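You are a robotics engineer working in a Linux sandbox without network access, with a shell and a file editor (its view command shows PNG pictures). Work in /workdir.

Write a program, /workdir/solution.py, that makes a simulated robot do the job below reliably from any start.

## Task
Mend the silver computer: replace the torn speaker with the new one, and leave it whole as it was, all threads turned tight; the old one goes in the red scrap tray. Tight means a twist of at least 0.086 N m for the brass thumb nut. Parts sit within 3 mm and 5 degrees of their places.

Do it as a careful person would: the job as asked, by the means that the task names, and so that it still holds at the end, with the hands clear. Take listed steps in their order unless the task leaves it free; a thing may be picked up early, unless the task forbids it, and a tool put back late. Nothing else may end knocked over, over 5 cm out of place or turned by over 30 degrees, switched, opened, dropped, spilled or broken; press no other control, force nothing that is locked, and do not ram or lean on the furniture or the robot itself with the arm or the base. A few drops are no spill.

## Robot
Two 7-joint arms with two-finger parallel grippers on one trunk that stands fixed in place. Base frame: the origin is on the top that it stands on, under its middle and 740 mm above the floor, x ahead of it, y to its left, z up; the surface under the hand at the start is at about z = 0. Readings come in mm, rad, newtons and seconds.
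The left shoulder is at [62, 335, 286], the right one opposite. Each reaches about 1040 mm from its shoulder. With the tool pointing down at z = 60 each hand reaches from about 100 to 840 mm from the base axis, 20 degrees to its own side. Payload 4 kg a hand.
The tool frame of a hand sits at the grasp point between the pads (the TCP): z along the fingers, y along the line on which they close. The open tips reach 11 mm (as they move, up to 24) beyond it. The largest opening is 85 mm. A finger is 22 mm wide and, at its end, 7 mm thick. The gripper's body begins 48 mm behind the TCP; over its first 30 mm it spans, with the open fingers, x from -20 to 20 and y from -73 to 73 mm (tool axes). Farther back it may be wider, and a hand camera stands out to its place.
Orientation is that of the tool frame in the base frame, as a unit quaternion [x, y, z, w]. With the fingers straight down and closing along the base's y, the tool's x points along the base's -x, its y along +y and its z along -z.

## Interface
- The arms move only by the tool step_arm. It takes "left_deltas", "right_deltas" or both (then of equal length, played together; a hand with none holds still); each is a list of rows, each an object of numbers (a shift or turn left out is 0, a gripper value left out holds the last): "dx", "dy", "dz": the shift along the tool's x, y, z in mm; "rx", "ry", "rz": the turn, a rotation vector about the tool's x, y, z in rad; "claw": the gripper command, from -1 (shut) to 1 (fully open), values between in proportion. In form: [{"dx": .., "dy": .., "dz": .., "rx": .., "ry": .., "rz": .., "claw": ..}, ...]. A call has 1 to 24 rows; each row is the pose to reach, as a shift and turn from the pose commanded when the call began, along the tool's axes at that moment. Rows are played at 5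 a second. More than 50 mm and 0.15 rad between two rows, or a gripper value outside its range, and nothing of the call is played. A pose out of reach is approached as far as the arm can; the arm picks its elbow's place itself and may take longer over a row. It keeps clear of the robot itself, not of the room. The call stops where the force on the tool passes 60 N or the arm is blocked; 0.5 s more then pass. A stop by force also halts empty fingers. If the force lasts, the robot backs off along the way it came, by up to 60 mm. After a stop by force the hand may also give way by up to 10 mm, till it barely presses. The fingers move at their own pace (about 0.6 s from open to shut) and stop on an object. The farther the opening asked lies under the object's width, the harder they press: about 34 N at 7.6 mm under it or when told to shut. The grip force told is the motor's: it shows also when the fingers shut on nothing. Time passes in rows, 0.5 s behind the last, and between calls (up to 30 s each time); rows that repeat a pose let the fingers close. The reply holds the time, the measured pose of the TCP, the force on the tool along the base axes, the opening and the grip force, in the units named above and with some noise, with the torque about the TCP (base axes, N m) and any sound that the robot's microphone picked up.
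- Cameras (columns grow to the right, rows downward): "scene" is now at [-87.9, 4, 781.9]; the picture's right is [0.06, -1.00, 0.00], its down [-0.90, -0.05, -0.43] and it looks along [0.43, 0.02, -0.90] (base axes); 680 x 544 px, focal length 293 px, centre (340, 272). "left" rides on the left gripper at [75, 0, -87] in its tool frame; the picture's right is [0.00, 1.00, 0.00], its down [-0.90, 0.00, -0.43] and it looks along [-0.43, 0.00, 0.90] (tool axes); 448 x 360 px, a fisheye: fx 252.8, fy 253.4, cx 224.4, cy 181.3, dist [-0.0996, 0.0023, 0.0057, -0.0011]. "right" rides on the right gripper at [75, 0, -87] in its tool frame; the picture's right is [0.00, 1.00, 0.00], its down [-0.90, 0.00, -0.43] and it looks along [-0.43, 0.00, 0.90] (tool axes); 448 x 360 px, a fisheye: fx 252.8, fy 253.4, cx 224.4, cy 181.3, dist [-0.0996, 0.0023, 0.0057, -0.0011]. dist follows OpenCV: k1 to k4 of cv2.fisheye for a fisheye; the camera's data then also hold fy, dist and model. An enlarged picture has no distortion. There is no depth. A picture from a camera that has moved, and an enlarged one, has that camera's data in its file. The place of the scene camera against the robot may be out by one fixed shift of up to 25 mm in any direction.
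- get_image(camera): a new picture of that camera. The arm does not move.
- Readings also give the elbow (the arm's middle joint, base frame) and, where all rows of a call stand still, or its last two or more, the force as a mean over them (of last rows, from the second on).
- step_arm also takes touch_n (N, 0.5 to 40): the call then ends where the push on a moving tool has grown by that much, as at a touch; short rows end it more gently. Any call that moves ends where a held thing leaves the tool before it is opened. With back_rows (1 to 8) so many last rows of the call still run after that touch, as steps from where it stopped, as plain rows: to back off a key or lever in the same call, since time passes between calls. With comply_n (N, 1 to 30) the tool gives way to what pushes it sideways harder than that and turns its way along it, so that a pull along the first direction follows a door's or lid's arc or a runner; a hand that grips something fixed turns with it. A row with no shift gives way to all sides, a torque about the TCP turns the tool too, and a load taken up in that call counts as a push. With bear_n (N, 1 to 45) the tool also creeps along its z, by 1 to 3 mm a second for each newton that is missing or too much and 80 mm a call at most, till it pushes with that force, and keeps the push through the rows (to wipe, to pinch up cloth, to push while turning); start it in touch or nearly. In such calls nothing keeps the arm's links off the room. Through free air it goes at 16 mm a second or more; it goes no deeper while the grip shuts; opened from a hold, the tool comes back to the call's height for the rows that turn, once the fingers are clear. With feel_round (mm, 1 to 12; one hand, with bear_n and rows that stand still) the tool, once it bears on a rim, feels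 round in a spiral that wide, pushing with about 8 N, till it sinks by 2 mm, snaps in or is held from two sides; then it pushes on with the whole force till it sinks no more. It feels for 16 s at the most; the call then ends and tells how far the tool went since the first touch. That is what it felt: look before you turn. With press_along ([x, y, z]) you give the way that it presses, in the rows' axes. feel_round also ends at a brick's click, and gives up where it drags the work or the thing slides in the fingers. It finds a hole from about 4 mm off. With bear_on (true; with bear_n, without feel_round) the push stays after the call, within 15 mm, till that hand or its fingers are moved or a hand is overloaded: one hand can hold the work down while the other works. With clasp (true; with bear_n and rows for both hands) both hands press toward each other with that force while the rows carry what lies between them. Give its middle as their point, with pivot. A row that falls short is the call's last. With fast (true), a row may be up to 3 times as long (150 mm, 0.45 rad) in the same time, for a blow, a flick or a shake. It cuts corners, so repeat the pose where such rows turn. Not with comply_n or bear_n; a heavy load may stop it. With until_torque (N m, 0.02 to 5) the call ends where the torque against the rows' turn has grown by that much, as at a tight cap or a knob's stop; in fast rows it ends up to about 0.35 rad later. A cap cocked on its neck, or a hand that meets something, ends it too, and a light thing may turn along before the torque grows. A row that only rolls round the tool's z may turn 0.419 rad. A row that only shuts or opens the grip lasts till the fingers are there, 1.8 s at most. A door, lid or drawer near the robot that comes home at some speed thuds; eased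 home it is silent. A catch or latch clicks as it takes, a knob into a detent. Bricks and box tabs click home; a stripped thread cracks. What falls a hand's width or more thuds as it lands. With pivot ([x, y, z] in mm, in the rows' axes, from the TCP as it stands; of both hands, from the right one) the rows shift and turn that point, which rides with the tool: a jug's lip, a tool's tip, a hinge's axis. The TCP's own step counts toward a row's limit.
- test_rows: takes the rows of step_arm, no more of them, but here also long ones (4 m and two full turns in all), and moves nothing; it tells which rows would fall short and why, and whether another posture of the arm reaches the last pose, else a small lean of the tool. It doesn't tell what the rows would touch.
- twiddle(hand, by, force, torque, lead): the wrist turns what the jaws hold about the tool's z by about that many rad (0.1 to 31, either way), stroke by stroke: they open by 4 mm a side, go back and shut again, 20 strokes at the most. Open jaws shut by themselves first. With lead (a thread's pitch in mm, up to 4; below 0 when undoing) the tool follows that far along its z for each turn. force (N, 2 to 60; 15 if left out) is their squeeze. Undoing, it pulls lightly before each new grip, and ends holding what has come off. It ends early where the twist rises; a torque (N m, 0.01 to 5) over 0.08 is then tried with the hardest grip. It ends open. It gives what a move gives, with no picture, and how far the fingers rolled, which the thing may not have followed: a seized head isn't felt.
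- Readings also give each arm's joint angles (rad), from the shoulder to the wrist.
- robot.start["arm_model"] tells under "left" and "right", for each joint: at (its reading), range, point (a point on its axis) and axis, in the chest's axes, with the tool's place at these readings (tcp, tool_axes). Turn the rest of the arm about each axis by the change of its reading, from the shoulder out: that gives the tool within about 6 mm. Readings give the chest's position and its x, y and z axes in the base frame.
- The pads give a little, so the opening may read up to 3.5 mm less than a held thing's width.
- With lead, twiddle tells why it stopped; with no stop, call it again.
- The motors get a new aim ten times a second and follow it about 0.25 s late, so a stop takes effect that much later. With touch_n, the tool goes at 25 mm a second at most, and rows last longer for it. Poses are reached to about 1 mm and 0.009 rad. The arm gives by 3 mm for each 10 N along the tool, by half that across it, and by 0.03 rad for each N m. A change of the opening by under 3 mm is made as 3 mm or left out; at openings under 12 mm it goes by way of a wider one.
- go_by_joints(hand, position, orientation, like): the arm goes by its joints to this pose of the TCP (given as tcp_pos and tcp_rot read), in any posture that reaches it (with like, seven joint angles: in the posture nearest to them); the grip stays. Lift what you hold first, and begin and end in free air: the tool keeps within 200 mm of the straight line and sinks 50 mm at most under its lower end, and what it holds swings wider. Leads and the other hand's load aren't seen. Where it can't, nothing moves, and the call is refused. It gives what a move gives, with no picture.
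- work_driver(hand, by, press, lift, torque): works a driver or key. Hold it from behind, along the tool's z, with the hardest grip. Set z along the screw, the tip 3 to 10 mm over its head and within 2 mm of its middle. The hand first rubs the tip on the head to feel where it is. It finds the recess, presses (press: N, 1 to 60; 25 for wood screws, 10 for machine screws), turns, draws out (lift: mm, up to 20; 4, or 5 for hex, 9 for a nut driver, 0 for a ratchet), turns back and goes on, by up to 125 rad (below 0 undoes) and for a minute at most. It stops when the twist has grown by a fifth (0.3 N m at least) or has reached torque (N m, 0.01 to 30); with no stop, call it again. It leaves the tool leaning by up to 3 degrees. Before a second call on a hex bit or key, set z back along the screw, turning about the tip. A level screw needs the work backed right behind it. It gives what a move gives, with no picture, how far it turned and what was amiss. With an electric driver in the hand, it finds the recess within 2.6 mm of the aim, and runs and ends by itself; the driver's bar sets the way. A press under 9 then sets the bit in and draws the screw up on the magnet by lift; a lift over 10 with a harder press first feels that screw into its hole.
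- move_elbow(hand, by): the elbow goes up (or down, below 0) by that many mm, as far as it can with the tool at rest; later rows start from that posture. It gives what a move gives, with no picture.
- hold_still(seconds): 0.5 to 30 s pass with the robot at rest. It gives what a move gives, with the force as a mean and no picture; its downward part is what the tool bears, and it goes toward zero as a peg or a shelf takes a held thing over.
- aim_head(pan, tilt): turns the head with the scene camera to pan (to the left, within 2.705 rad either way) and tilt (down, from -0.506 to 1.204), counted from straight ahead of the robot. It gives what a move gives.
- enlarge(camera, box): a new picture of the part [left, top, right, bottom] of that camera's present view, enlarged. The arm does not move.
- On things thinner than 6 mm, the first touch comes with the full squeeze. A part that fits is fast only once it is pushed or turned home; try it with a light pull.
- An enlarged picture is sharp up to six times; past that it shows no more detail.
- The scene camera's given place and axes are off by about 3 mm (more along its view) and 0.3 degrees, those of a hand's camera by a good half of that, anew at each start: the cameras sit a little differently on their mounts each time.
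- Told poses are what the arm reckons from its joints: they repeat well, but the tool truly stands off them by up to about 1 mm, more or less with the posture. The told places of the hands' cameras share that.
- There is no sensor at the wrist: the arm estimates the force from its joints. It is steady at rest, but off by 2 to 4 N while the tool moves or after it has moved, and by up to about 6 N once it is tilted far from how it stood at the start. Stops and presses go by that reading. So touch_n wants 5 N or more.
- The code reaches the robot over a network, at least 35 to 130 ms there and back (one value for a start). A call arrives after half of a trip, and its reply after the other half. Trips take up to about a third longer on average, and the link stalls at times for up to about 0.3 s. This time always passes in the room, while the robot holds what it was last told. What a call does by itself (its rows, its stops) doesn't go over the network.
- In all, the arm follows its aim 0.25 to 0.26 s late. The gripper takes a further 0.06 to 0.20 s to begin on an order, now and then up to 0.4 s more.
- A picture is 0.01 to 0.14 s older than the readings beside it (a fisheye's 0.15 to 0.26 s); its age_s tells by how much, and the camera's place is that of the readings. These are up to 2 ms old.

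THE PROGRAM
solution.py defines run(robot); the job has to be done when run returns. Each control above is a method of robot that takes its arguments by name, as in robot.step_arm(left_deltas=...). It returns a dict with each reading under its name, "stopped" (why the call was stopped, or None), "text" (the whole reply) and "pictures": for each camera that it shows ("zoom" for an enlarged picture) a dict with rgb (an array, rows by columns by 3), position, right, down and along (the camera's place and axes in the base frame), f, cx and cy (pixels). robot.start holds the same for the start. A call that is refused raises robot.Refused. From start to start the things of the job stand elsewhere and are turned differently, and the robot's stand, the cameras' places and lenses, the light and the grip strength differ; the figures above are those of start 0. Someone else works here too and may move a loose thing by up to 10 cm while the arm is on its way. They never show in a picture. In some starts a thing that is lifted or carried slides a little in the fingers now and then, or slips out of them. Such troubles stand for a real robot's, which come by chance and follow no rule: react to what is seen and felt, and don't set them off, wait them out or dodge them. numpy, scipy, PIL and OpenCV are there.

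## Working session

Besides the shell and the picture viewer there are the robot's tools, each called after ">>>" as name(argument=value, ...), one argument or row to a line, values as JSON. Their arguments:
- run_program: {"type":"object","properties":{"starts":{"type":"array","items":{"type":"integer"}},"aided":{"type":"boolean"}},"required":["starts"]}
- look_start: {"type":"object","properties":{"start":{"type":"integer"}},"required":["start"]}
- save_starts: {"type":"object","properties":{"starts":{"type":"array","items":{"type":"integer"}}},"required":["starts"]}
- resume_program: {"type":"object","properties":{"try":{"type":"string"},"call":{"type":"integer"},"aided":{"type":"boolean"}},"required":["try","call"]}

Start 0 reads:
time_s: 0.0
left_tcp_pos: [552.8, 353.0, 284.7]
left_tcp_rot: [0.0, 1.0, 0.0, 0.001]
left_contact_force: [0.0, 0.0, 0.0]
left_moment: [0.0, 0.0, 0.0]
left_opening: 85.2
left_grip_force: 0.1
left_joint angles: [0.457, 0.546, 0.866, 1.356, -0.412, 1.422, -2.747]
left_elbow: [263.0, 238.9, 642.8]
right_tcp_pos: [442.3, -126.4, 274.0]
right_tcp_rot: [-0.001, 1.0, 0.0, 0.001]
right_contact_force: [0.0, 0.0, 0.0]
right_moment: [0.0, 0.0, 0.0]
right_opening: 85.2
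right_grip_force: 0.0
right_joint angles: [0.045, 0.398, -0.639, 1.555, 0.244, 1.269, 2.423]
right_elbow: [220.0, -329.1, 675.0]
chest position: [-0.0, -0.1, 285.7]
chest axes: [[1.0, 0.0004, 0.0], [-0.0004, 1.0, 0.0], [0.0, 0.0, 1.0]]
head pan, tilt: [0.056, 1.124]
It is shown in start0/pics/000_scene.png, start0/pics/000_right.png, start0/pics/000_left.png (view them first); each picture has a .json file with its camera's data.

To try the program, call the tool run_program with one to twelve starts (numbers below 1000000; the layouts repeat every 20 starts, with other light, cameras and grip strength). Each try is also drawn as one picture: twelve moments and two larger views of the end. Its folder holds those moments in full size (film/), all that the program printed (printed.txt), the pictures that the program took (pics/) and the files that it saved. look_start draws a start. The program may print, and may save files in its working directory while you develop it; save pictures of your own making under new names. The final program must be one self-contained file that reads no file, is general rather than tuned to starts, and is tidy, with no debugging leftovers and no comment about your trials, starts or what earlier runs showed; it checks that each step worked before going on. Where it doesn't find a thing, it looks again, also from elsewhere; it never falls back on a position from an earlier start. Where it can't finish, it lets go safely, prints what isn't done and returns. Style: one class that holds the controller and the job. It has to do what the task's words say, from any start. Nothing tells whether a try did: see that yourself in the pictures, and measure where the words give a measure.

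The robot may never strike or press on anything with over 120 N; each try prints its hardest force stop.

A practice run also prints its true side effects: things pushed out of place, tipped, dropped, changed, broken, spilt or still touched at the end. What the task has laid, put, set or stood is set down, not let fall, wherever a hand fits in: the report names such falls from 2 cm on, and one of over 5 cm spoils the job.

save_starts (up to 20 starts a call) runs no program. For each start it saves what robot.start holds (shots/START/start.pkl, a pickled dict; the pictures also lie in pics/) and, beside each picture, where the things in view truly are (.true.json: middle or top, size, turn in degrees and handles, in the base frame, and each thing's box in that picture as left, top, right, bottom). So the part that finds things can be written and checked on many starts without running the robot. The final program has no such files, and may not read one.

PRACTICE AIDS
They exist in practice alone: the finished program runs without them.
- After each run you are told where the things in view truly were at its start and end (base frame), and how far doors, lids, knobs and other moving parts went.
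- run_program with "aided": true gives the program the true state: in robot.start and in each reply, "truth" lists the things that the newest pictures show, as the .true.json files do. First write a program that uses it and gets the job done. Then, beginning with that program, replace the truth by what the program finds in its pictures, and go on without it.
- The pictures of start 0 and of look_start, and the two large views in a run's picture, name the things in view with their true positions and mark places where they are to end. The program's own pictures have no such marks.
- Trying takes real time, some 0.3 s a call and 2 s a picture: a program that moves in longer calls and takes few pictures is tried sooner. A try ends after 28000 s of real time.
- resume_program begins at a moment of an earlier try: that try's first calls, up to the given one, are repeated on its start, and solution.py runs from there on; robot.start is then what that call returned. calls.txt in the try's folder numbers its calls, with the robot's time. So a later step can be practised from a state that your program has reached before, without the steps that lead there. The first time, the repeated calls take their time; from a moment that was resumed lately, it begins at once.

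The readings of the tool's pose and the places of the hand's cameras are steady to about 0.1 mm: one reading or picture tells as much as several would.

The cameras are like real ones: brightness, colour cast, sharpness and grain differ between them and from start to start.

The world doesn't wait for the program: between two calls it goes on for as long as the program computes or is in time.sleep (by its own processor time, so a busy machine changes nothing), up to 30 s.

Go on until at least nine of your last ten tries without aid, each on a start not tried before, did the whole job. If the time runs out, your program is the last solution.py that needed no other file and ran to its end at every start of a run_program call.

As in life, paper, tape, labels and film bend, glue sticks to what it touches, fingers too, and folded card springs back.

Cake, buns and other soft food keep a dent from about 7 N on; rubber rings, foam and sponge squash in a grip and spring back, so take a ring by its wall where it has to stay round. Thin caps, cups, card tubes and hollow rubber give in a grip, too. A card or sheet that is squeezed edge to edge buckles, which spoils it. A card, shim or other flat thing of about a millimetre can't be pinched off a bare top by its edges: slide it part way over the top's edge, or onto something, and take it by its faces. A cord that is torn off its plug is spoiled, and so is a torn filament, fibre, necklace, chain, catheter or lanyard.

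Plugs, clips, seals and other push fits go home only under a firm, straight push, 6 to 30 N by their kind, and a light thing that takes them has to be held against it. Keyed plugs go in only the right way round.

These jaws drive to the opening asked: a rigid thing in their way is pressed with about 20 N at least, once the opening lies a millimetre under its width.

```bash
cd /workdir; ls -laR . | head -50; cat start0/pics/*.json; nproc; free -g; python3 -c "import cv2, scipy, numpy, sys; print(cv2.__version__, scipy.__version__, numpy.__version__, sys.version)"
```

```text
.:
total 16
drwxr-xr-x  4 agent agent 4096 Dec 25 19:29 .
drwxr-xr-x 22 root  root  4096 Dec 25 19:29 ..
drwxr-xr-x  2 agent agent 4096 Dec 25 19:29 pics
drwxr-xr-x  3 agent agent 4096 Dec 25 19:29 start0

./pics:
total 8
drwxr-xr-x 2 agent agent 4096 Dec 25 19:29 .
drwxr-xr-x 4 agent agent 4096 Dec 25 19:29 ..

./start0:
total 12
drwxr-xr-x 3 agent agent 4096 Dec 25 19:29 .
drwxr-xr-x 4 agent agent 4096 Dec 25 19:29 ..
drwxr-xr-x 2 agent agent 4096 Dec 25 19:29 pics

./start0/pics:
total 1076
drwxr-xr-x 2 agent agent   4096 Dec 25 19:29 .
drwxr-xr-x 3 agent agent   4096 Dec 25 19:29 ..
-rw-r--r-- 1 agent agent    268 Jan  1  1970 000_left.json
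-rw-r--r-- 1 agent agent 256395 Jan  1  1970 000_left.png
-rw-r--r-- 1 agent agent    270 Jan  1  1970 000_right.json
-rw-r--r-- 1 agent agent 261159 Jan  1  1970 000_right.png
-rw-r--r-- 1 agent agent    192 Jan  1  1970 000_scene.json
-rw-r--r-- 1 agent agent 557721 Jan  1  1970 000_scene.png
{"position": [476.8, 352.2, 371.9], "right": [-0.0014, 1.0, -0.0001], "down": [0.9024, 0.0014, 0.431], "along": [0.431, 0.0005, -0.9024], "f": 252.8, "cx": 224.4, "cy": 181.3, "fy": 253.4, "dist": [-0.0996, 0.0023, 0.0057, -0.0011], "model": "fisheye", "age_s": 0.224}{"position": [366.9, -125.3, 360.9], "right": [-0.0012, 1.0, -0.0009], "down": [0.9023, 0.0015, 0.431], "along": [0.431, -0.0003, -0.9023], "f": 252.8, "cx": 224.4, "cy": 181.3, "fy": 253.4, "dist": [-0.0996, 0.0023, 0.0057, -0.0011], "model": "fisheye", "age_s": 0.221}{"position": [-87.9, 4.0, 781.9], "right": [0.0562, -0.9984, 0.0], "down": [-0.9004, -0.0507, -0.432], "along": [0.4313, 0.0243, -0.9019], "f": 293.4, "cx": 340.0, "cy": 272.0, "age_s": 0.069}2
               total        used        free      shared  buff/cache   available
Mem:               3           0           3           0           0           3
Swap:              0           0           0
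4.12.0 1.16.1 2.3.5 3.13.15 (main, Aug  5 2026, 12:25:43) [GCC 15.3.0]
```

View /workdir/start0/pics/000_scene.png

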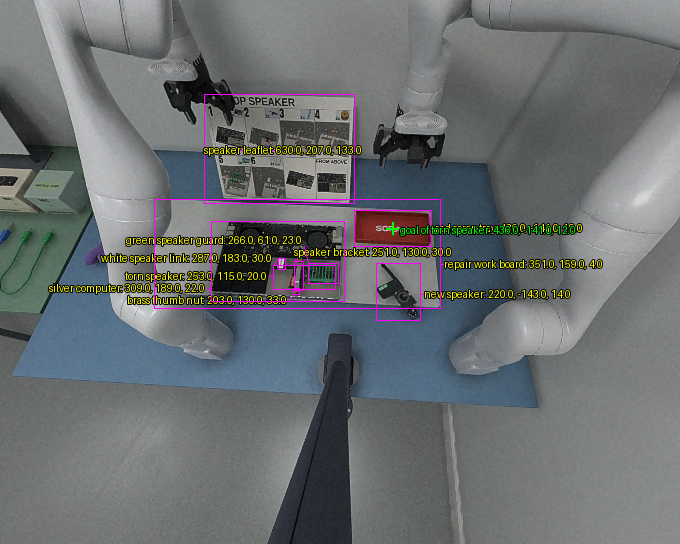

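View /workdir/start0/pics/000_right.png

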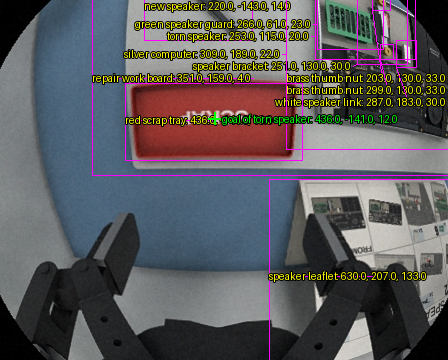

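View /workdir/start0/pics/000_left.png

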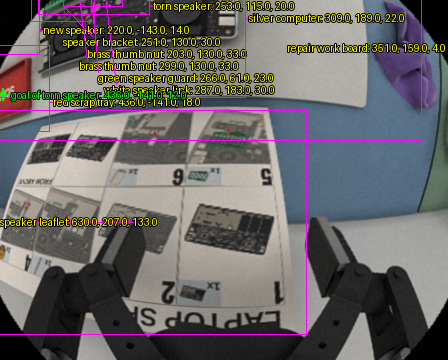

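>>> save_starts(
  starts=[0,1,2,3,4,5,6,7,8,9,10,11,12,13,14,15,16,17,18,19],
)

```text
shots/0: start.pkl, pics/000_scene.true.json, pics/000_right.true.json, pics/000_left.true.json
shots/1: start.pkl, pics/000_scene.true.json, pics/000_right.true.json, pics/000_left.true.json
shots/2: start.pkl, pics/000_scene.true.json, pics/000_right.true.json, pics/000_left.true.json
shots/3: start.pkl, pics/000_scene.true.json, pics/000_right.true.json, pics/000_left.true.json
shots/4: start.pkl, pics/000_scene.true.json, pics/000_right.true.json, pics/000_left.true.json
shots/5: start.pkl, pics/000_scene.true.json, pics/000_right.true.json, pics/000_left.true.json
shots/6: start.pkl, pics/000_scene.true.json, pics/000_right.true.json, pics/000_left.true.json
shots/7: start.pkl, pics/000_scene.true.json, pics/000_right.true.json, pics/000_left.true.json
shots/8: start.pkl, pics/000_scene.true.json, pics/000_right.true.json, pics/000_left.true.json
shots/9: start.pkl, pics/000_scene.true.json, pics/000_right.true.json, pics/000_left.true.json
shots/10: start.pkl, pics/000_scene.true.json, pics/000_right.true.json, pics/000_left.true.json
shots/11: start.pkl, pics/000_scene.true.json, pics/000_right.true.json, pics/000_left.true.json
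shots/12: start.pkl, pics/000_scene.true.json, pics/000_right.true.json, pics/000_left.true.json
shots/13: start.pkl, pics/000_scene.true.json, pics/000_right.true.json, pics/000_left.true.json
shots/14: start.pkl, pics/000_scene.true.json, pics/000_right.true.json, pics/000_left.true.json
shots/15: start.pkl, pics/000_scene.true.json, pics/000_right.true.json, pics/000_left.true.json
shots/16: start.pkl, pics/000_scene.true.json, pics/000_right.true.json, pics/000_left.true.json
shots/17: start.pkl, pics/000_scene.true.json, pics/000_right.true.json, pics/000_left.true.json
shots/18: start.pkl, pics/000_scene.true.json, pics/000_right.true.json, pics/000_left.true.json
shots/19: start.pkl, pics/000_scene.true.json, pics/000_right.true.json, pics/000_left.true.json
```

```bash
cd /workdir; cat shots/0/pics/000_scene.true.json; echo; python3 -c "
import pickle
d=pickle.load(open('shots/0/start.pkl','rb'))
for k,v in d.items():
    if k=='pictures':
        for c,p in v.items(): print(c,{a:(b if a!='rgb' else b.shape) for a,b in p.items()})
    else: print(k,':',v)
"
```

```text
{"time_s": 0.0, "things": [{"name": "new speaker", "centre": [220.0, -143.0, 14.0], "size": [188.0, 72.0, 11.0], "yaw": -144.0, "tilt": 0, "foot_top_z": [8.0, 19.0], "box": [376, 263, 420, 320]}, {"name": "speaker bracket", "centre": [251.0, 130.0, 30.0], "size": [14.0, 110.0, 9.0], "yaw": -90.0, "tilt": 0, "foot_top_z": [25.0, 35.0], "box": [294, 261, 303, 290]}, {"name": "brass thumb nut", "centre": [203.0, 130.0, 33.0], "size": [15.0, 15.0, 9.0], "yaw": -90.0, "tilt": 0, "foot_top_z": [28.0, 37.0], "box": [293, 288, 299, 294]}, {"name": "brass thumb nut", "centre": [299.0, 130.0, 33.0], "size": [15.0, 15.0, 9.0], "yaw": -90.0, "tilt": 0, "foot_top_z": [28.0, 37.0]}, {"name": "green speaker guard",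 "centre": [266.0, 61.0, 23.0], "size": [82.0, 57.0, 12.0], "yaw": -90.0, "tilt": 0, "foot_top_z": [17.0, 29.0], "box": [308, 263, 338, 283]}, {"name": "white speaker link", "centre": [287.0, 183.0, 30.0], "size": [16.0, 32.0, 8.0], "yaw": -90.0, "tilt": 0, "foot_top_z": [26.0, 34.0], "box": [278, 258, 285, 269]}, {"name": "torn speaker", "centre": [253.0, 115.0, 20.0], "size": [188.0, 72.0, 11.0], "yaw": -90.0, "tilt": 0, "foot_top_z": [15.0, 26.0], "box": [273, 265, 335, 289]}, {"name": "red scrap tray", "top": [436.0, -141.0, 12.0], "size": [220.0, 100.0], "yaw": -90.0}, {"name": "speaker leaflet", "centre": [630.0, 207.0, 133.0], "size": [420.0, 193.0, 265.0], "yaw": -89.0, "tilt": 0, "foot_top_z": [0.0, 265.0], "box": [204, 94, 354, 203]}, {"name": "red scrap tray", "centre": [436.0, -141.0, 18.0], "size": [230.0, 110.0, 20.0], "yaw": -90.0, "tilt": 0, "foot_top_z": [8.0, 28.0], "box": [354, 210, 431, 246]}, {"name": "silver computer", "centre": [309.0, 189.0, 22.0], "size": [362.0, 240.0, 27.0], "yaw": -90.0, "tilt": 0, "foot_top_z": [8.0, 35.0], "box": [211, 221, 344, 301]}, {"name": "repair work board", "centre": [351.0, 159.0, 4.0], "size": [860.0, 330.0, 8.0], "yaw": -90.0, "tilt": 0, "foot_top_z": [0.0, 8.0], "box": [154, 199, 440, 308]}]}
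stopped : None
text : time_s: 0.0
left_tcp_pos: [552.8, 353.0, 284.7]
left_tcp_rot: [0.0, 1.0, 0.0, 0.001]
left_contact_force: [0.0, 0.0, 0.0]
left_moment: [0.0, 0.0, 0.0]
left_opening: 85.2
left_grip_force: 0.1
left_joint angles: [0.457, 0.546, 0.866, 1.356, -0.412, 1.422, -2.747]
left_elbow: [263.0, 238.9, 642.8]
right_tcp_pos: [442.3, -126.4, 274.0]
right_tcp_rot: [-0.001, 1.0, 0.0, 0.001]
right_contact_force: [0.0, 0.0, 0.0]
right_moment: [0.0, 0.0, 0.0]
right_opening: 85.2
right_grip_force: 0.0
right_joint angles: [0.045, 0.398, -0.639, 1.555, 0.244, 1.269, 2.423]
right_elbow: [220.0, -329.1, 675.0]
chest position: [-0.0, -0.1, 285.7]
chest axes: [[1.0, 0.0004, 0.0], [-0.0004, 1.0, 0.0], [0.0, 0.0, 1.0]]
head pan, tilt: [0.056, 1.124]
time_s : 0.0
left_tcp_pos : [552.8, 353.0, 284.7]
left_tcp_rot : [0.0, 1.0, 0.0, 0.001]
left_contact_force : [0.0, 0.0, 0.0]
left_moment : [0.0, 0.0, 0.0]
left_opening : 85.2
left_grip_force : 0.1
left_joint angles : [0.457, 0.546, 0.866, 1.356, -0.412, 1.422, -2.747]
left_elbow : [263.0, 238.9, 642.8]
right_tcp_pos : [442.3, -126.4, 274.0]
right_tcp_rot : [-0.001, 1.0, 0.0, 0.001]
right_contact_force : [0.0, 0.0, 0.0]
right_moment : [0.0, 0.0, 0.0]
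right_opening : 85.2
right_grip_force : 0.0
right_joint angles : [0.045, 0.398, -0.639, 1.555, 0.244, 1.269, 2.423]
right_elbow : [220.0, -329.1, 675.0]
chest position : [-0.0, -0.1, 285.7]
chest axes : [[1.0, 0.0004, 0.0], [-0.0004, 1.0, 0.0], [0.0, 0.0, 1.0]]
head pan, tilt : [0.056, 1.124]
scene {'position': array([-87.9,   4. , 781.9]), 'right': array([ 0.0562, -0.9984,  0.    ]), 'down': array([-0.9004, -0.0507, -0.432 ]), 'along': array([ 0.4313,  0.0243, -0.9019]), 'f': 293.4, 'cx': 340.0, 'cy': 272.0, 'age_s': 0.069, 'rgb': (544, 680, 3)}
right {'position': array([ 366.9, -125.3,  360.9]), 'right': array([-1.2e-03,  1.0e+00, -9.0e-04]), 'down': array([0.9023, 0.0015, 0.431 ]), 'along': array([ 4.310e-01, -3.000e-04, -9.023e-01]), 'f': 252.8, 'cx': 224.4, 'cy': 181.3, 'fy': 253.4, 'dist': array([-0.0996,  0.0023,  0.0057, -0.0011]), 'model': 'fisheye', 'age_s': 0.221, 'rgb': (360, 448, 3)}
left {'position': array([476.8, 352.2, 371.9]), 'right': array([-1.4e-03,  1.0e+00, -1.0e-04]), 'down': array([0.9024, 0.0014, 0.431 ]), 'along': array([ 4.310e-01,  5.000e-04, -9.024e-01]), 'f': 252.8, 'cx': 224.4, 'cy': 181.3, 'fy': 253.4, 'dist': array([-0.0996,  0.0023,  0.0057, -0.0011]), 'model': 'fisheye', 'age_s': 0.224, 'rgb': (360, 448, 3)}
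arm_model : {'left': {'at': [0.45658, 0.54646, 0.86621, 1.35542, -0.41172, 1.42227, -2.7468], 'range': [[-3.05433, 3.05433], [-2.19911, 2.19911], [-3.05433, 3.05433], [0.03491, 2.53073], [-3.05433, 3.05433], [-2.04204, 2.04204], [-3.05433, 3.05433]], 'point': [[60.0, 330.0, -128.3], [62.4, 334.8, 0.0], [163.3, 292.4, 179.8], [263.4, 238.6, 357.0], [455.6, 312.4, 324.0], [552.4, 352.6, 308.5], [552.7, 352.6, 141.1]], 'axis': [[0.0, 0.0, -1.0], [0.4408, 0.8976, 0.0], [0.4665, -0.2291, 0.8544], [-0.2987, 0.8683, 0.3959], [0.9131, 0.3807, -0.1462], [-0.3849, 0.923, 0.0], [0.0017, 0.0007, -1.0]], 'slides': [False, False, False, False, False, False, False], 'tcp': [553.0, 352.7, -1.0], 'tool_axes': [[-1.0, -0.0003, -0.0017], [-0.0003, 1.0, 0.0007], [0.0017, 0.0007, -1.0]]}, 'right': {'at': [0.04538, 0.39794, -0.63792, 1.55474, 0.24522, 1.26868, 2.42322], 'range': [[-3.05433, 3.05433], [-2.19911, 2.19911], [-3.05433, 3.05433], [0.03491, 2.53073], [-3.05433, 3.05433], [-2.04204, 2.04204], [-3.05433, 3.05433]], 'point': [[60.0, -330.0, -128.3], [60.2, -335.4, 0.0], [142.0, -338.0, 194.0], [219.7, -329.4, 389.4], [365.8, -193.4, 329.1], [441.8, -126.7, 297.7], [442.0, -126.6, 130.2]], 'axis': [[0.0, 0.0, 1.0], [-0.0453, 0.999, 0.0], [-0.3871, -0.0176, -0.9219], [-0.5848, 0.7776, 0.2308], [-0.719, -0.6287, 0.2964], [-0.6585, 0.7526, -0.0011], [-0.0016, 0.0001, 1.0]], 'slides': [False, False, False, False, False, False, False], 'tcp': [442.2, -126.6, -11.8], 'tool_axes': [[-1.0, -0.0006, -0.0016], [-0.0006, 1.0, -0.0001], [0.0016, -0.0001, -1.0]]}}
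```

```bash
cd /workdir; python3 -c "
from PIL import Image
import numpy as np
for k in range(2):
  W=Image.new('RGB',(480*4,330*3))
  for i in range(10):
    im=Image.open(f'shots/{i+10*k}/pics/000_scene.png').crop((100,40,580,370))
    W.paste(im,((i%4)*480,(i//4)*330))
  W.save(f'pics/all{k}.png')
"
```

```text
(no output)
```

View /workdir/pics/all0.png

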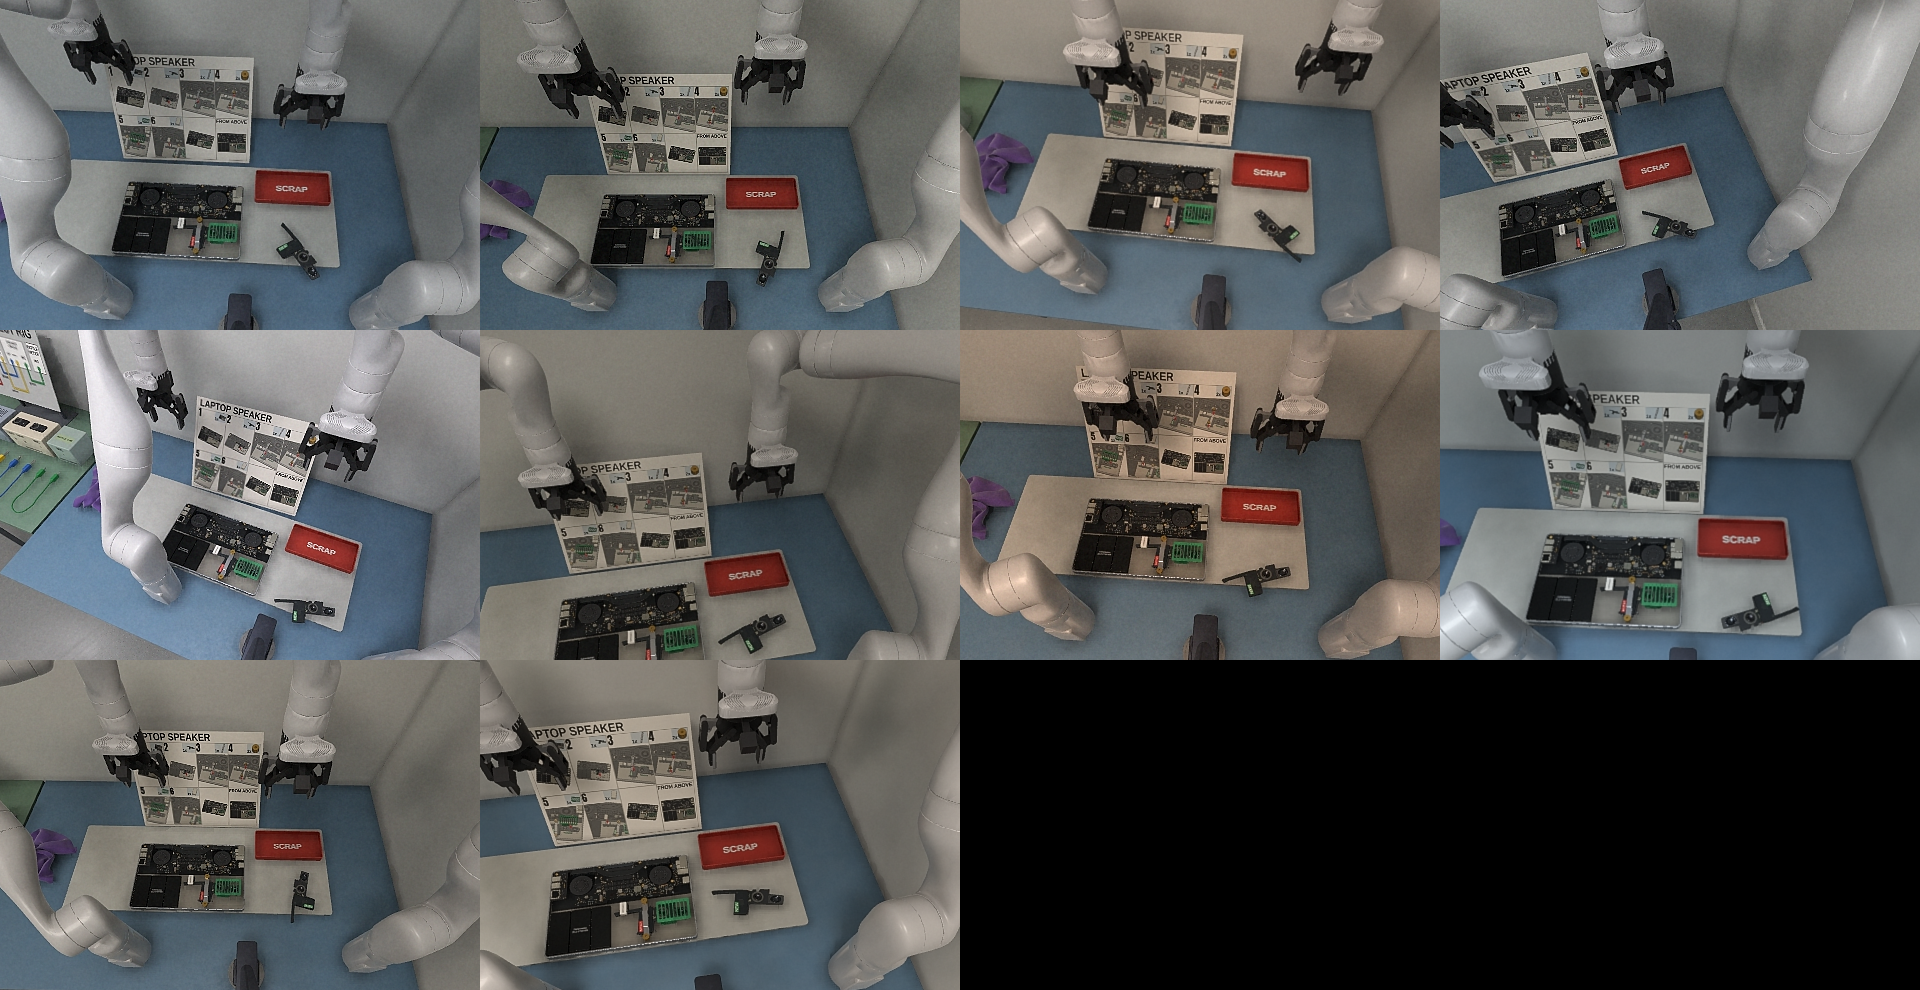

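```bash
cd /workdir; python3 -c "
import json,pickle
for i in range(20):
    t={}
    for c in ['scene']:
        for th in json.load(open(f'shots/{i}/pics/000_{c}.true.json'))['things']:
            if 'centre' in th: t.setdefault(th['name'],[]).append((th['centre'],th['yaw'],th['size']))
    d=pickle.load(open(f'shots/{i}/start.pkl','rb'))
    print(i,d['left_tcp_pos'],d['right_tcp_pos'],d['head pan, tilt'])
    for k,v in sorted(t.items()): print('   ',k,*v)
" | head -150
```

```text
0 [552.8, 353.0, 284.7] [442.3, -126.4, 274.0] [0.056, 1.124]
    brass thumb nut ([203.0, 130.0, 33.0], -90.0, [15.0, 15.0, 9.0]) ([299.0, 130.0, 33.0], -90.0, [15.0, 15.0, 9.0])
    green speaker guard ([266.0, 61.0, 23.0], -90.0, [82.0, 57.0, 12.0])
    new speaker ([220.0, -143.0, 14.0], -144.0, [188.0, 72.0, 11.0])
    red scrap tray ([436.0, -141.0, 18.0], -90.0, [230.0, 110.0, 20.0])
    repair work board ([351.0, 159.0, 4.0], -90.0, [860.0, 330.0, 8.0])
    silver computer ([309.0, 189.0, 22.0], -90.0, [362.0, 240.0, 27.0])
    speaker bracket ([251.0, 130.0, 30.0], -90.0, [14.0, 110.0, 9.0])
    speaker leaflet ([630.0, 207.0, 133.0], -89.0, [420.0, 193.0, 265.0])
    torn speaker ([253.0, 115.0, 20.0], -90.0, [188.0, 72.0, 11.0])
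    white speaker link ([287.0, 183.0, 30.0], -90.0, [16.0, 32.0, 8.0])
1 [379.5, 259.8, 349.9] [446.0, -112.1, 329.0] [0.005, 1.14]
    brass thumb nut ([153.0, 130.0, 33.0], -90.0, [15.0, 15.0, 9.0]) ([249.0, 130.0, 33.0], -90.0, [15.0, 15.0, 9.0])
    green speaker guard ([216.0, 61.0, 23.0], -90.0, [82.0, 57.0, 12.0])
    new speaker ([173.0, -146.0, 14.0], 160.0, [188.0, 72.0, 11.0])
    red scrap tray ([386.0, -141.0, 18.0], -90.0, [230.0, 110.0, 20.0])
    repair work board ([301.0, 159.0, 4.0], -90.0, [860.0, 330.0, 8.0])
    silver computer ([259.0, 189.0, 22.0], -90.0, [362.0, 240.0, 27.0])
    speaker bracket ([201.0, 130.0, 30.0], -90.0, [14.0, 110.0, 9.0])
    speaker leaflet ([567.0, 170.0, 133.0], -90.0, [420.0, 193.0, 265.0])
    torn speaker ([203.0, 115.0, 20.0], -90.0, [188.0, 72.0, 11.0])
    white speaker link ([237.0, 183.0, 30.0], -90.0, [16.0, 32.0, 8.0])
2 [391.2, 242.8, 292.6] [503.8, -203.8, 272.8] [0.108, 1.173]
    brass thumb nut ([203.0, 130.0, 33.0], -90.0, [15.0, 15.0, 9.0]) ([299.0, 130.0, 33.0], -90.0, [15.0, 15.0, 9.0])
    green speaker guard ([266.0, 61.0, 23.0], -90.0, [82.0, 57.0, 12.0])
    new speaker ([240.0, -178.0, 14.0], 48.0, [188.0, 72.0, 11.0])
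    red scrap tray ([436.0, -141.0, 18.0], -90.0, [230.0, 110.0, 20.0])
    repair work board ([351.0, 159.0, 4.0], -90.0, [860.0, 330.0, 8.0])
    silver computer ([309.0, 189.0, 22.0], -90.0, [362.0, 240.0, 27.0])
    speaker bracket ([251.0, 130.0, 30.0], -90.0, [14.0, 110.0, 9.0])
    speaker leaflet ([625.0, 197.0, 133.0], -89.0, [420.0, 193.0, 265.0])
    torn speaker ([253.0, 115.0, 20.0], -90.0, [188.0, 72.0, 11.0])
    white speaker link ([287.0, 183.0, 30.0], -90.0, [16.0, 32.0, 8.0])
3 [438.5, 321.1, 286.7] [369.5, -69.7, 346.6] [-0.278, 1.201]
    brass thumb nut ([203.0, 180.0, 33.0], -90.0, [15.0, 15.0, 9.0]) ([299.0, 180.0, 33.0], -90.0, [15.0, 15.0, 9.0])
    green speaker guard ([266.0, 111.0, 23.0], -90.0, [82.0, 57.0, 12.0])
    new speaker ([213.0, -72.0, 14.0], -125.0, [188.0, 72.0, 11.0])
    red scrap tray ([436.0, -91.0, 18.0], -90.0, [230.0, 110.0, 20.0])
    repair work board ([351.0, 209.0, 4.0], -90.0, [860.0, 330.0, 8.0])
    silver computer ([309.0, 239.0, 22.0], -90.0, [362.0, 240.0, 27.0])
    speaker bracket ([251.0, 180.0, 30.0], -90.0, [14.0, 110.0, 9.0])
    speaker leaflet ([629.0, 231.0, 133.0], -90.0, [420.0, 193.0, 265.0])
    torn speaker ([252.0, 165.0, 20.0], -90.0, [188.0, 72.0, 11.0])
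    white speaker link ([287.0, 233.0, 30.0], -90.0, [16.0, 32.0, 8.0])Traceback (most recent call last):
  File "<string>", line 7, in <module>
    if 'centre' in th: t.setdefault(th['name'],[]).append((th['centre'],th['yaw'],th['size']))
                                                                        ~~^^^^^^^
KeyError: 'yaw'
```

```bash
cd /workdir; python3 -c "
import json,pickle
for i in range(20):
    t={}
    for c in ['scene','left','right']:
        for th in json.load(open(f'shots/{i}/pics/000_{c}.true.json'))['things']:
            if 'centre' in th: t.setdefault(th['name'],set()).add((tuple(th['centre']),th.get('yaw')))
    d=pickle.load(open(f'shots/{i}/start.pkl','rb'))
    print(i,d['left_tcp_pos'],d['right_tcp_pos'],d['head pan, tilt'], d['pictures']['scene']['position'],d['pictures']['scene']['f'], d['pictures']['left']['f'])
    print('    ',[(k,*v) for k,v in sorted(t.items()) if k in ('silver computer','new speaker','red scrap tray','speaker leaflet')], [k for k in t if k not in ('brass thumb nut','green speaker guard','repair work board','speaker bracket','torn speaker','white speaker link','silver computer','new speaker','red scrap tray','speaker leaflet')])
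"
```

```text
0 [552.8, 353.0, 284.7] [442.3, -126.4, 274.0] [0.056, 1.124] [-87.9   4.  781.9] 293.4 252.8
     [('new speaker', ((220.0, -143.0, 14.0), -144.0)), ('red scrap tray', ((436.0, -141.0, 18.0), -90.0)), ('silver computer', ((309.0, 189.0, 22.0), -90.0)), ('speaker leaflet', ((630.0, 207.0, 133.0), -89.0))] []
1 [379.5, 259.8, 349.9] [446.0, -112.1, 329.0] [0.005, 1.14] [-8.930e+01  4.000e-01  7.807e+02] 273.9 252.8
     [('new speaker', ((173.0, -146.0, 14.0), 160.0)), ('red scrap tray', ((386.0, -141.0, 18.0), -90.0)), ('silver computer', ((259.0, 189.0, 22.0), -90.0)), ('speaker leaflet', ((567.0, 170.0, 133.0), -90.0))] []
2 [391.2, 242.8, 292.6] [503.8, -203.8, 272.8] [0.108, 1.173] [-92.7   7.3 778.6] 291.5 252.8
     [('new speaker', ((240.0, -178.0, 14.0), 48.0)), ('red scrap tray', ((436.0, -141.0, 18.0), -90.0)), ('silver computer', ((309.0, 189.0, 22.0), -90.0)), ('speaker leaflet', ((625.0, 197.0, 133.0), -89.0))] []
3 [438.5, 321.1, 286.7] [369.5, -69.7, 346.6] [-0.278, 1.201] [-97.5 -17.8 776.6] 266.7 252.8
     [('new speaker', ((213.0, -72.0, 14.0), -125.0)), ('red scrap tray', ((436.0, -91.0, 18.0), -90.0)), ('silver computer', ((309.0, 239.0, 22.0), -90.0)), ('speaker leaflet', ((629.0, 231.0, 133.0), -90.0))] []
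4 [494.8, 499.3, 249.3] [376.3, -9.2, 348.7] [0.389, 1.136] [-94.2  26.9 781. ] 253.3 252.8
     [('new speaker', ((153.0, -98.0, 14.0), -74.0)), ('red scrap tray', ((386.0, -91.0, 18.0), -90.0)), ('silver computer', ((259.0, 239.0, 22.0), -90.0)), ('speaker leaflet', ((575.0, 245.0, 133.0), -88.0))] ['purple cloth']
5 [504.2, 202.9, 260.7] [496.3, -220.7, 259.4] [-0.157, 0.937] [-72.8 -13.9 797. ] 325.5 252.8
     [('new speaker', ((249.0, -177.0, 14.0), -71.0)), ('red scrap tray', ((436.0, -191.0, 18.0), -90.0)), ('silver computer', ((309.0, 139.0, 22.0), -90.0)), ('speaker leaflet', ((623.0, 106.0, 133.0), -90.0))] []
6 [416.6, 197.5, 283.1] [435.8, -145.6, 250.9] [0.066, 1.15] [-90.3   4.6 780. ] 307.4 252.8
     [('new speaker', ((198.0, -134.0, 14.0), -71.0)), ('red scrap tray', ((436.0, -141.0, 18.0), -90.0)), ('silver computer', ((309.0, 189.0, 22.0), -90.0)), ('speaker leaflet', ((617.0, 170.0, 133.0), -90.0))] []
7 [394.3, 237.3, 342.0] [444.6, -116.8, 330.5] [0.04, 1.079] [-83.6   3.1 785.3] 341.4 252.8
     [('new speaker', ((191.0, -172.0, 14.0), 110.0)), ('red scrap tray', ((386.0, -141.0, 18.0), -90.0)), ('silver computer', ((259.0, 189.0, 22.0), -90.0)), ('speaker leaflet', ((567.0, 170.0, 133.0), -90.0))] []
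8 [463.1, 284.3, 261.0] [365.9, -88.0, 330.3] [0.023, 1.15] [-90.2   1.6 780. ] 257.4 252.8
     [('new speaker', ((241.0, -181.0, 14.0), -11.0)), ('red scrap tray', ((436.0, -141.0, 18.0), -90.0)), ('silver computer', ((309.0, 189.0, 22.0), -90.0)), ('speaker leaflet', ((617.0, 170.0, 133.0), -90.0))] []
9 [461.9, 286.9, 281.6] [445.1, -116.7, 313.4] [-0.148, 1.089] [-85.3 -11.2 784.5] 330.6 252.8
     [('new speaker', ((267.0, -129.0, 14.0), -99.0)), ('red scrap tray', ((436.0, -141.0, 18.0), -90.0)), ('silver computer', ((309.0, 189.0, 22.0), -90.0)), ('speaker leaflet', ((622.0, 167.0, 133.0), -90.0))] []
10 [400.6, 226.4, 297.9] [507.8, -194.9, 254.1] [-0.045, 1.114] [-86.9  -3.3 782.7] 270.8 252.8
     [('new speaker', ((221.0, -160.0, 14.0), -17.0)), ('red scrap tray', ((436.0, -141.0, 18.0), -90.0)), ('silver computer', ((309.0, 189.0, 22.0), -90.0)), ('speaker leaflet', ((627.0, 190.0, 133.0), -89.0))] []
11 [478.2, 418.2, 279.0] [455.8, -58.3, 273.1] [-0.195, 1.176] [-94.  -13.  778.2] 302.3 252.8
     [('new speaker', ((213.0, -89.0, 14.0), -85.0)), ('red scrap tray', ((386.0, -91.0, 18.0), -90.0)), ('silver computer', ((259.0, 239.0, 22.0), -90.0)), ('speaker leaflet', ((570.0, 224.0, 133.0), -90.0))] []
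12 [479.9, 255.1, 272.3] [536.1, -92.9, 255.1] [0.007, 1.168] [-9.180e+01  4.000e-01  7.789e+02] 340.1 252.8
     [('new speaker', ((151.0, -143.0, 14.0), 62.0)), ('red scrap tray', ((386.0, -141.0, 18.0), -90.0)), ('silver computer', ((259.0, 189.0, 22.0), -90.0)), ('speaker leaflet', ((567.0, 170.0, 133.0), -90.0))] []
13 [406.9, 215.1, 283.1] [366.2, -86.1, 348.1] [0.133, 1.201] [-95.6   8.5 776.7] 292.0 252.8
     [('new speaker', ((227.0, -131.0, 14.0), 49.0)), ('red scrap tray', ((436.0, -141.0, 18.0), -90.0)), ('silver computer', ((309.0, 189.0, 22.0), -90.0)), ('speaker leaflet', ((624.0, 77.0, 133.0), -91.0))] []
14 [414.9, 198.6, 267.1] [446.0, -111.2, 299.8] [0.124, 1.14] [-89.7   8.7 780.8] 261.4 252.8
     [('new speaker', ((227.0, -157.0, 14.0), -43.0)), ('red scrap tray', ((436.0, -141.0, 18.0), -90.0)), ('silver computer', ((309.0, 189.0, 22.0), -90.0)), ('speaker leaflet', ((620.0, 180.0, 133.0), -91.0))] []
15 [498.1, 216.8, 251.2] [481.8, -252.3, 320.1] [-0.22, 1.091] [-86.5 -16.5 784.3] 258.6 252.8
     [('new speaker', ((249.0, -183.0, 14.0), -90.0)), ('red scrap tray', ((386.0, -191.0, 18.0), -90.0)), ('silver computer', ((259.0, 139.0, 22.0), -90.0)), ('speaker leaflet', ((578.0, 123.0, 133.0), -91.0))] []
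16 [412.5, 203.2, 349.6] [445.2, -113.4, 309.3] [-0.173, 1.031] [-80.6 -13.9 788.9] 326.1 252.8
     [('new speaker', ((244.0, -155.0, 14.0), 59.0)), ('red scrap tray', ((436.0, -141.0, 18.0), -90.0)), ('silver computer', ((309.0, 189.0, 22.0), -90.0)), ('speaker leaflet', ((627.0, 158.0, 133.0), -89.0))] []
17 [412.5, 354.2, 345.2] [456.5, -54.6, 247.8] [0.202, 1.075] [-84.8  15.4 785.6] 332.7 252.8
     [('new speaker', ((222.0, -111.0, 14.0), 18.0)), ('red scrap tray', ((436.0, -91.0, 18.0), -90.0)), ('silver computer', ((309.0, 239.0, 22.0), -90.0)), ('speaker leaflet', ((617.0, 220.0, 133.0), -90.0))] []
18 [440.7, 130.9, 330.1] [481.6, -251.8, 251.1] [-0.332, 1.201] [-98.6 -21.2 776.7] 339.0 252.8
     [('new speaker', ((172.0, -198.0, 14.0), 78.0)), ('red scrap tray', ((386.0, -191.0, 18.0), -90.0)), ('silver computer', ((259.0, 139.0, 22.0), -90.0)), ('speaker leaflet', ((574.0, 117.0, 133.0), -90.0))] []
19 [431.1, 158.5, 338.5] [432.2, -156.6, 309.6] [-0.129, 1.058] [-82.4 -10.  786.9] 353.4 252.8
     [('new speaker', ((249.0, -183.0, 14.0), -90.0)), ('red scrap tray', ((386.0, -191.0, 18.0), -90.0)), ('silver computer', ((259.0, 139.0, 22.0), -90.0)), ('speaker leaflet', ((576.0, 188.0, 133.0), -90.0))] []
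```

```bash
cd /workdir; cat > solution.py <<'EOF'
import numpy as np, pickle
from PIL import Image
def run(robot):
    r = robot.enlarge(camera='scene', box=[200, 90, 360, 210])
    print(r['text'])
    print({k:(v if k!='rgb' else v.shape) for k,v in r['pictures']['zoom'].items()})
    r = robot.enlarge(camera='scene', box=[255, 235, 355, 315])
    r = robot.enlarge(camera='scene', box=[350, 250, 450, 330])
    r = robot.enlarge(camera='scene', box=[200, 200, 360, 320])
    r = robot.enlarge(camera='left', box=[0, 100, 320, 340])
    print({k:(v if k!='rgb' else v.shape) for k,v in r['pictures']['zoom'].items()})
    print(r.keys())
    print(r.get('truth'))
    print([m for m in dir(robot)])
EOF
```

```text
(no output)
```

>>> run_program(
  starts=[0],
  aided=true,
)

```text
start 0: the program ran to its end; ended at 0 s after 5 calls; force stops 0; side effects: none; picture: runs/002_start0/film.png
truly, at the start (base frame, mm): new speaker middle [220.0, -143.0, 14.0], turned -144.0 degrees; speaker bracket middle [251.0, 130.0, 30.0], turned -90.0 degrees; brass thumb nut middle [203.0, 130.0, 33.0], turned -90.0 degrees; brass thumb nut middle [299.0, 130.0, 33.0], turned -90.0 degrees; green speaker guard middle [266.0, 61.0, 23.0], turned -90.0 degrees; white speaker link middle [287.0, 183.0, 30.0], turned -90.0 degrees; torn speaker middle [253.0, 115.0, 20.0], turned -90.0 degrees; red scrap tray top [436.0, -141.0, 12.0], turned -90.0 degrees; speaker leaflet middle [630.0, 207.0, 133.0], turned -89.0 degrees; red scrap tray middle [436.0, -141.0, 18.0], turned -90.0 degrees; silver computer middle [309.0, 189.0, 22.0], turned -90.0 degrees; repair work board middle [351.0, 159.0, 4.0], turned -90.0 degrees
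truly, at the end (base frame, mm): new speaker middle [220.0, -143.0, 14.0], turned -144.0 degrees; speaker bracket middle [251.0, 130.0, 30.0], turned -90.0 degrees; brass thumb nut middle [203.0, 130.0, 33.0], turned -90.0 degrees; brass thumb nut middle [299.0, 130.0, 33.0], turned -90.0 degrees; green speaker guard middle [266.0, 61.0, 23.0], turned -90.0 degrees; white speaker link middle [287.0, 183.0, 30.0], turned -90.0 degrees; torn speaker middle [253.0, 115.0, 20.0], turned -90.0 degrees; red scrap tray top [436.0, -141.0, 12.0], turned -90.0 degrees; speaker leaflet middle [630.0, 207.0, 133.0], turned -89.0 degrees; red scrap tray middle [436.0, -141.0, 18.0], turned -90.0 degrees; silver computer middle [309.0, 189.0, 22.0], turned -90.0 degrees; repair work board middle [351.0, 159.0, 4.0], turned -90.0 degrees
, 680, 3)}
{'position': array([477. , 351.9, 371.9]), 'right': array([-9.e-04,  1.e+00, -2.e-04]), 'down': array([9.024e-01, 9.000e-04, 4.310e-01]), 'along': array([ 4.310e-01,  2.000e-04, -9.024e-01]), 'f': 163.7, 'cx': 350.8, 'cy': 96.8, 'age_s': 0.214, 'rgb': (448, 448, 3)}
dict_keys(['stopped', 'text', '0.65 times; it has an f, cx and cy of its own', 'truth', 'pictures'])
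[{'name': 'new speaker', 'centre': [220.0, -143.0, 14.0], 'size': [188.0, 72.0, 11.0], 'yaw': -144.0, 'tilt': 0, 'foot_top_z': [8.0, 19.0]}, {'name': 'speaker bracket', 'centre': [251.0, 130.0, 30.0], 'size': [14.0, 110.0, 9.0], 'yaw': -90.0, 'tilt': 0, 'foot_top_z': [25.0, 35.0]}, {'name': 'brass thumb nut', 'centre': [203.0, 130.0, 33.0], 'size': [15.0, 15.0, 9.0], 'yaw': -90.0, 'tilt': 0, 'foot_top_z': [28.0, 37.0]}, {'name': 'brass thumb nut', 'centre': [299.0, 130.0, 33.0], 'size': [15.0, 15.0, 9.0], 'yaw': -90.0, 'tilt': 0, 'foot_top_z': [28.0, 37.0]}, {'name': 'green speaker guard', 'centre': [266.0, 61.0, 23.0], 'size': [82.0, 57.0, 12.0], 'yaw': -90.0, 'tilt': 0, 'foot_top_z': [17.0, 29.0]}, {'name': 'white speaker link', 'centre': [287.0, 183.0, 30.0], 'size': [16.0, 32.0, 8.0], 'yaw': -90.0, 'tilt': 0, 'foot_top_z': [26.0, 34.0]}, {'name': 'torn speaker', 'centre': [253.0, 115.0, 20.0], 'size': [188.0, 72.0, 11.0], 'yaw': -90.0, 'tilt': 0, 'foot_top_z': [15.0, 26.0]}, {'name': 'red scrap tray', 'top': [436.0, -141.0, 12.0], 'size': [220.0, 100.0], 'yaw': -90.0}, {'name': 'speaker leaflet', 'centre': [630.0, 207.0, 133.0], 'size': [420.0, 193.0, 265.0], 'yaw': -89.0, 'tilt': 0, 'foot_top_z': [0.0, 265.0]}, {'name': 'red scrap tray', 'centre': [436.0, -141.0, 18.0], 'size': [230.0, 110.0, 20.0], 'yaw': -90.0, 'tilt': 0, 'foot_top_z': [8.0, 28.0]}, {'name': 'silver computer', 'centre': [309.0, 189.0, 22.0], 'size': [362.0, 240.0, 27.0], 'yaw': -90.0, 'tilt': 0, 'foot_top_z': [8.0, 35.0]}, {'name': 'repair work board', 'centre': [351.0, 159.0, 4.0], 'size': [860.0, 330.0, 8.0], 'yaw': -90.0, 'tilt': 0, 'foot_top_z': [0.0, 8.0]}]
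['Refused', '__class__', '__delattr__', '__dict__', '__dir__', '__doc__', '__eq__', '__firstlineno__', '__format__', '__ge__', '__getattr__', '__getattribute__', '__getstate__', '__gt__', '__hash__', '__init__', '__init_subclass__', '__le__', '__lt__', '__module__', '__ne__', '__new__', '__reduce__', '__reduce_ex__', '__repr__', '__setattr__', '__sizeof__', '__static_attributes__', '__str__', '__subclasshook__', '__weakref__', '_answer', '_n', 'start']
```

```bash
cd /workdir; ls -R runs | head -60; cat runs/002_start0/printed.txt | head -12; cat runs/002_start0/calls.txt
```

```text
runs:
002_start0

runs/002_start0:
calls.txt
film
film.png
pics
printed.txt
solution.py

runs/002_start0/film:
00_0s.png
01_0s.png
02_0s.png
03_0s.png
04_0s.png
05_0s.png
06_0s.png
07_0s.png
08_0s.png
09_0s.png
10_0s.png
11_0s.png

runs/002_start0/pics:
000_left.json
000_left.png
000_right.json
000_right.png
000_scene.json
000_scene.png
001_zoom.json
001_zoom.png
002_zoom.json
002_zoom.png
003_zoom.json
003_zoom.png
004_zoom.json
004_zoom.png
005_zoom.json
005_zoom.png
4.25 times; it has an f, cx and cy of its own
{'position': array([-87.9,   4.1, 781.9]), 'right': array([ 0.0559, -0.9984,  0.    ]), 'down': array([-0.9005, -0.0505, -0.432 ]), 'along': array([ 0.4313,  0.0242, -0.9019]), 'f': 1246.8, 'cx': 595.0, 'cy': 790.5, 'age_s': 0.075, 'rgb': (544, 680, 3)}
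{'position': array([477. , 351.9, 371.9]), 'right': array([-9.e-04,  1.e+00, -2.e-04]), 'down': array([9.024e-01, 9.000e-04, 4.310e-01]), 'along': array([ 4.310e-01,  2.000e-04, -9.024e-01]), 'f': 163.7, 'cx': 350.8, 'cy': 96.8, 'age_s': 0.214, 'rgb': (448, 448, 3)}
dict_keys(['stopped', 'text', '0.65 times; it has an f, cx and cy of its own', 'truth', 'pictures'])
[{'name': 'new speaker', 'centre': [220.0, -143.0, 14.0], 'size': [188.0, 72.0, 11.0], 'yaw': -144.0, 'tilt': 0, 'foot_top_z': [8.0, 19.0]}, {'name': 'speaker bracket', 'centre': [251.0, 130.0, 30.0], 'size': [14.0, 110.0, 9.0], 'yaw': -90.0, 'tilt': 0, 'foot_top_z': [25.0, 35.0]}, {'name': 'brass thumb nut', 'centre': [203.0, 130.0, 33.0], 'size': [15.0, 15.0, 9.0], 'yaw': -90.0, 'tilt': 0, 'foot_top_z': [28.0, 37.0]}, {'name': 'brass thumb nut', 'centre': [299.0, 130.0, 33.0], 'size': [15.0, 15.0, 9.0], 'yaw': -90.0, 'tilt': 0, 'foot_top_z': [28.0, 37.0]}, {'name': 'green speaker guard', 'centre': [266.0, 61.0, 23.0], 'size': [82.0, 57.0, 12.0], 'yaw': -90.0, 'tilt': 0, 'foot_top_z': [17.0, 29.0]}, {'name': 'white speaker link', 'centre': [287.0, 183.0, 30.0], 'size': [16.0, 32.0, 8.0], 'yaw': -90.0, 'tilt': 0, 'foot_top_z': [26.0, 34.0]}, {'name': 'torn speaker', 'centre': [253.0, 115.0, 20.0], 'size': [188.0, 72.0, 11.0], 'yaw': -90.0, 'tilt': 0, 'foot_top_z': [15.0, 26.0]}, {'name': 'red scrap tray', 'top': [436.0, -141.0, 12.0], 'size': [220.0, 100.0], 'yaw': -90.0}, {'name': 'speaker leaflet', 'centre': [630.0, 207.0, 133.0], 'size': [420.0, 193.0, 265.0], 'yaw': -89.0, 'tilt': 0, 'foot_top_z': [0.0, 265.0]}, {'name': 'red scrap tray', 'centre': [436.0, -141.0, 18.0], 'size': [230.0, 110.0, 20.0], 'yaw': -90.0, 'tilt': 0, 'foot_top_z': [8.0, 28.0]}, {'name': 'silver computer', 'centre': [309.0, 189.0, 22.0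], 'size': [362.0, 240.0, 27.0], 'yaw': -90.0, 'tilt': 0, 'foot_top_z': [8.0, 35.0]}, {'name': 'repair work board', 'centre': [351.0, 159.0, 4.0], 'size': [860.0, 330.0, 8.0], 'yaw': -90.0, 'tilt': 0, 'foot_top_z': [0.0, 8.0]}]
['Refused', '__class__', '__delattr__', '__dict__', '__dir__', '__doc__', '__eq__', '__firstlineno__', '__format__', '__ge__', '__getattr__', '__getattribute__', '__getstate__', '__gt__', '__hash__', '__init__', '__init_subclass__', '__le__', '__lt__', '__module__', '__ne__', '__new__', '__reduce__', '__reduce_ex__', '__repr__', '__setattr__', '__sizeof__', '__static_attributes__', '__str__', '__subclasshook__', '__weakref__', '_answer', '_n', 'start']
1 0.0 s enlarge
2 0.1 s enlarge
3 0.1 s enlarge
4 0.2 s enlarge
5 0.3 s enlarge
```

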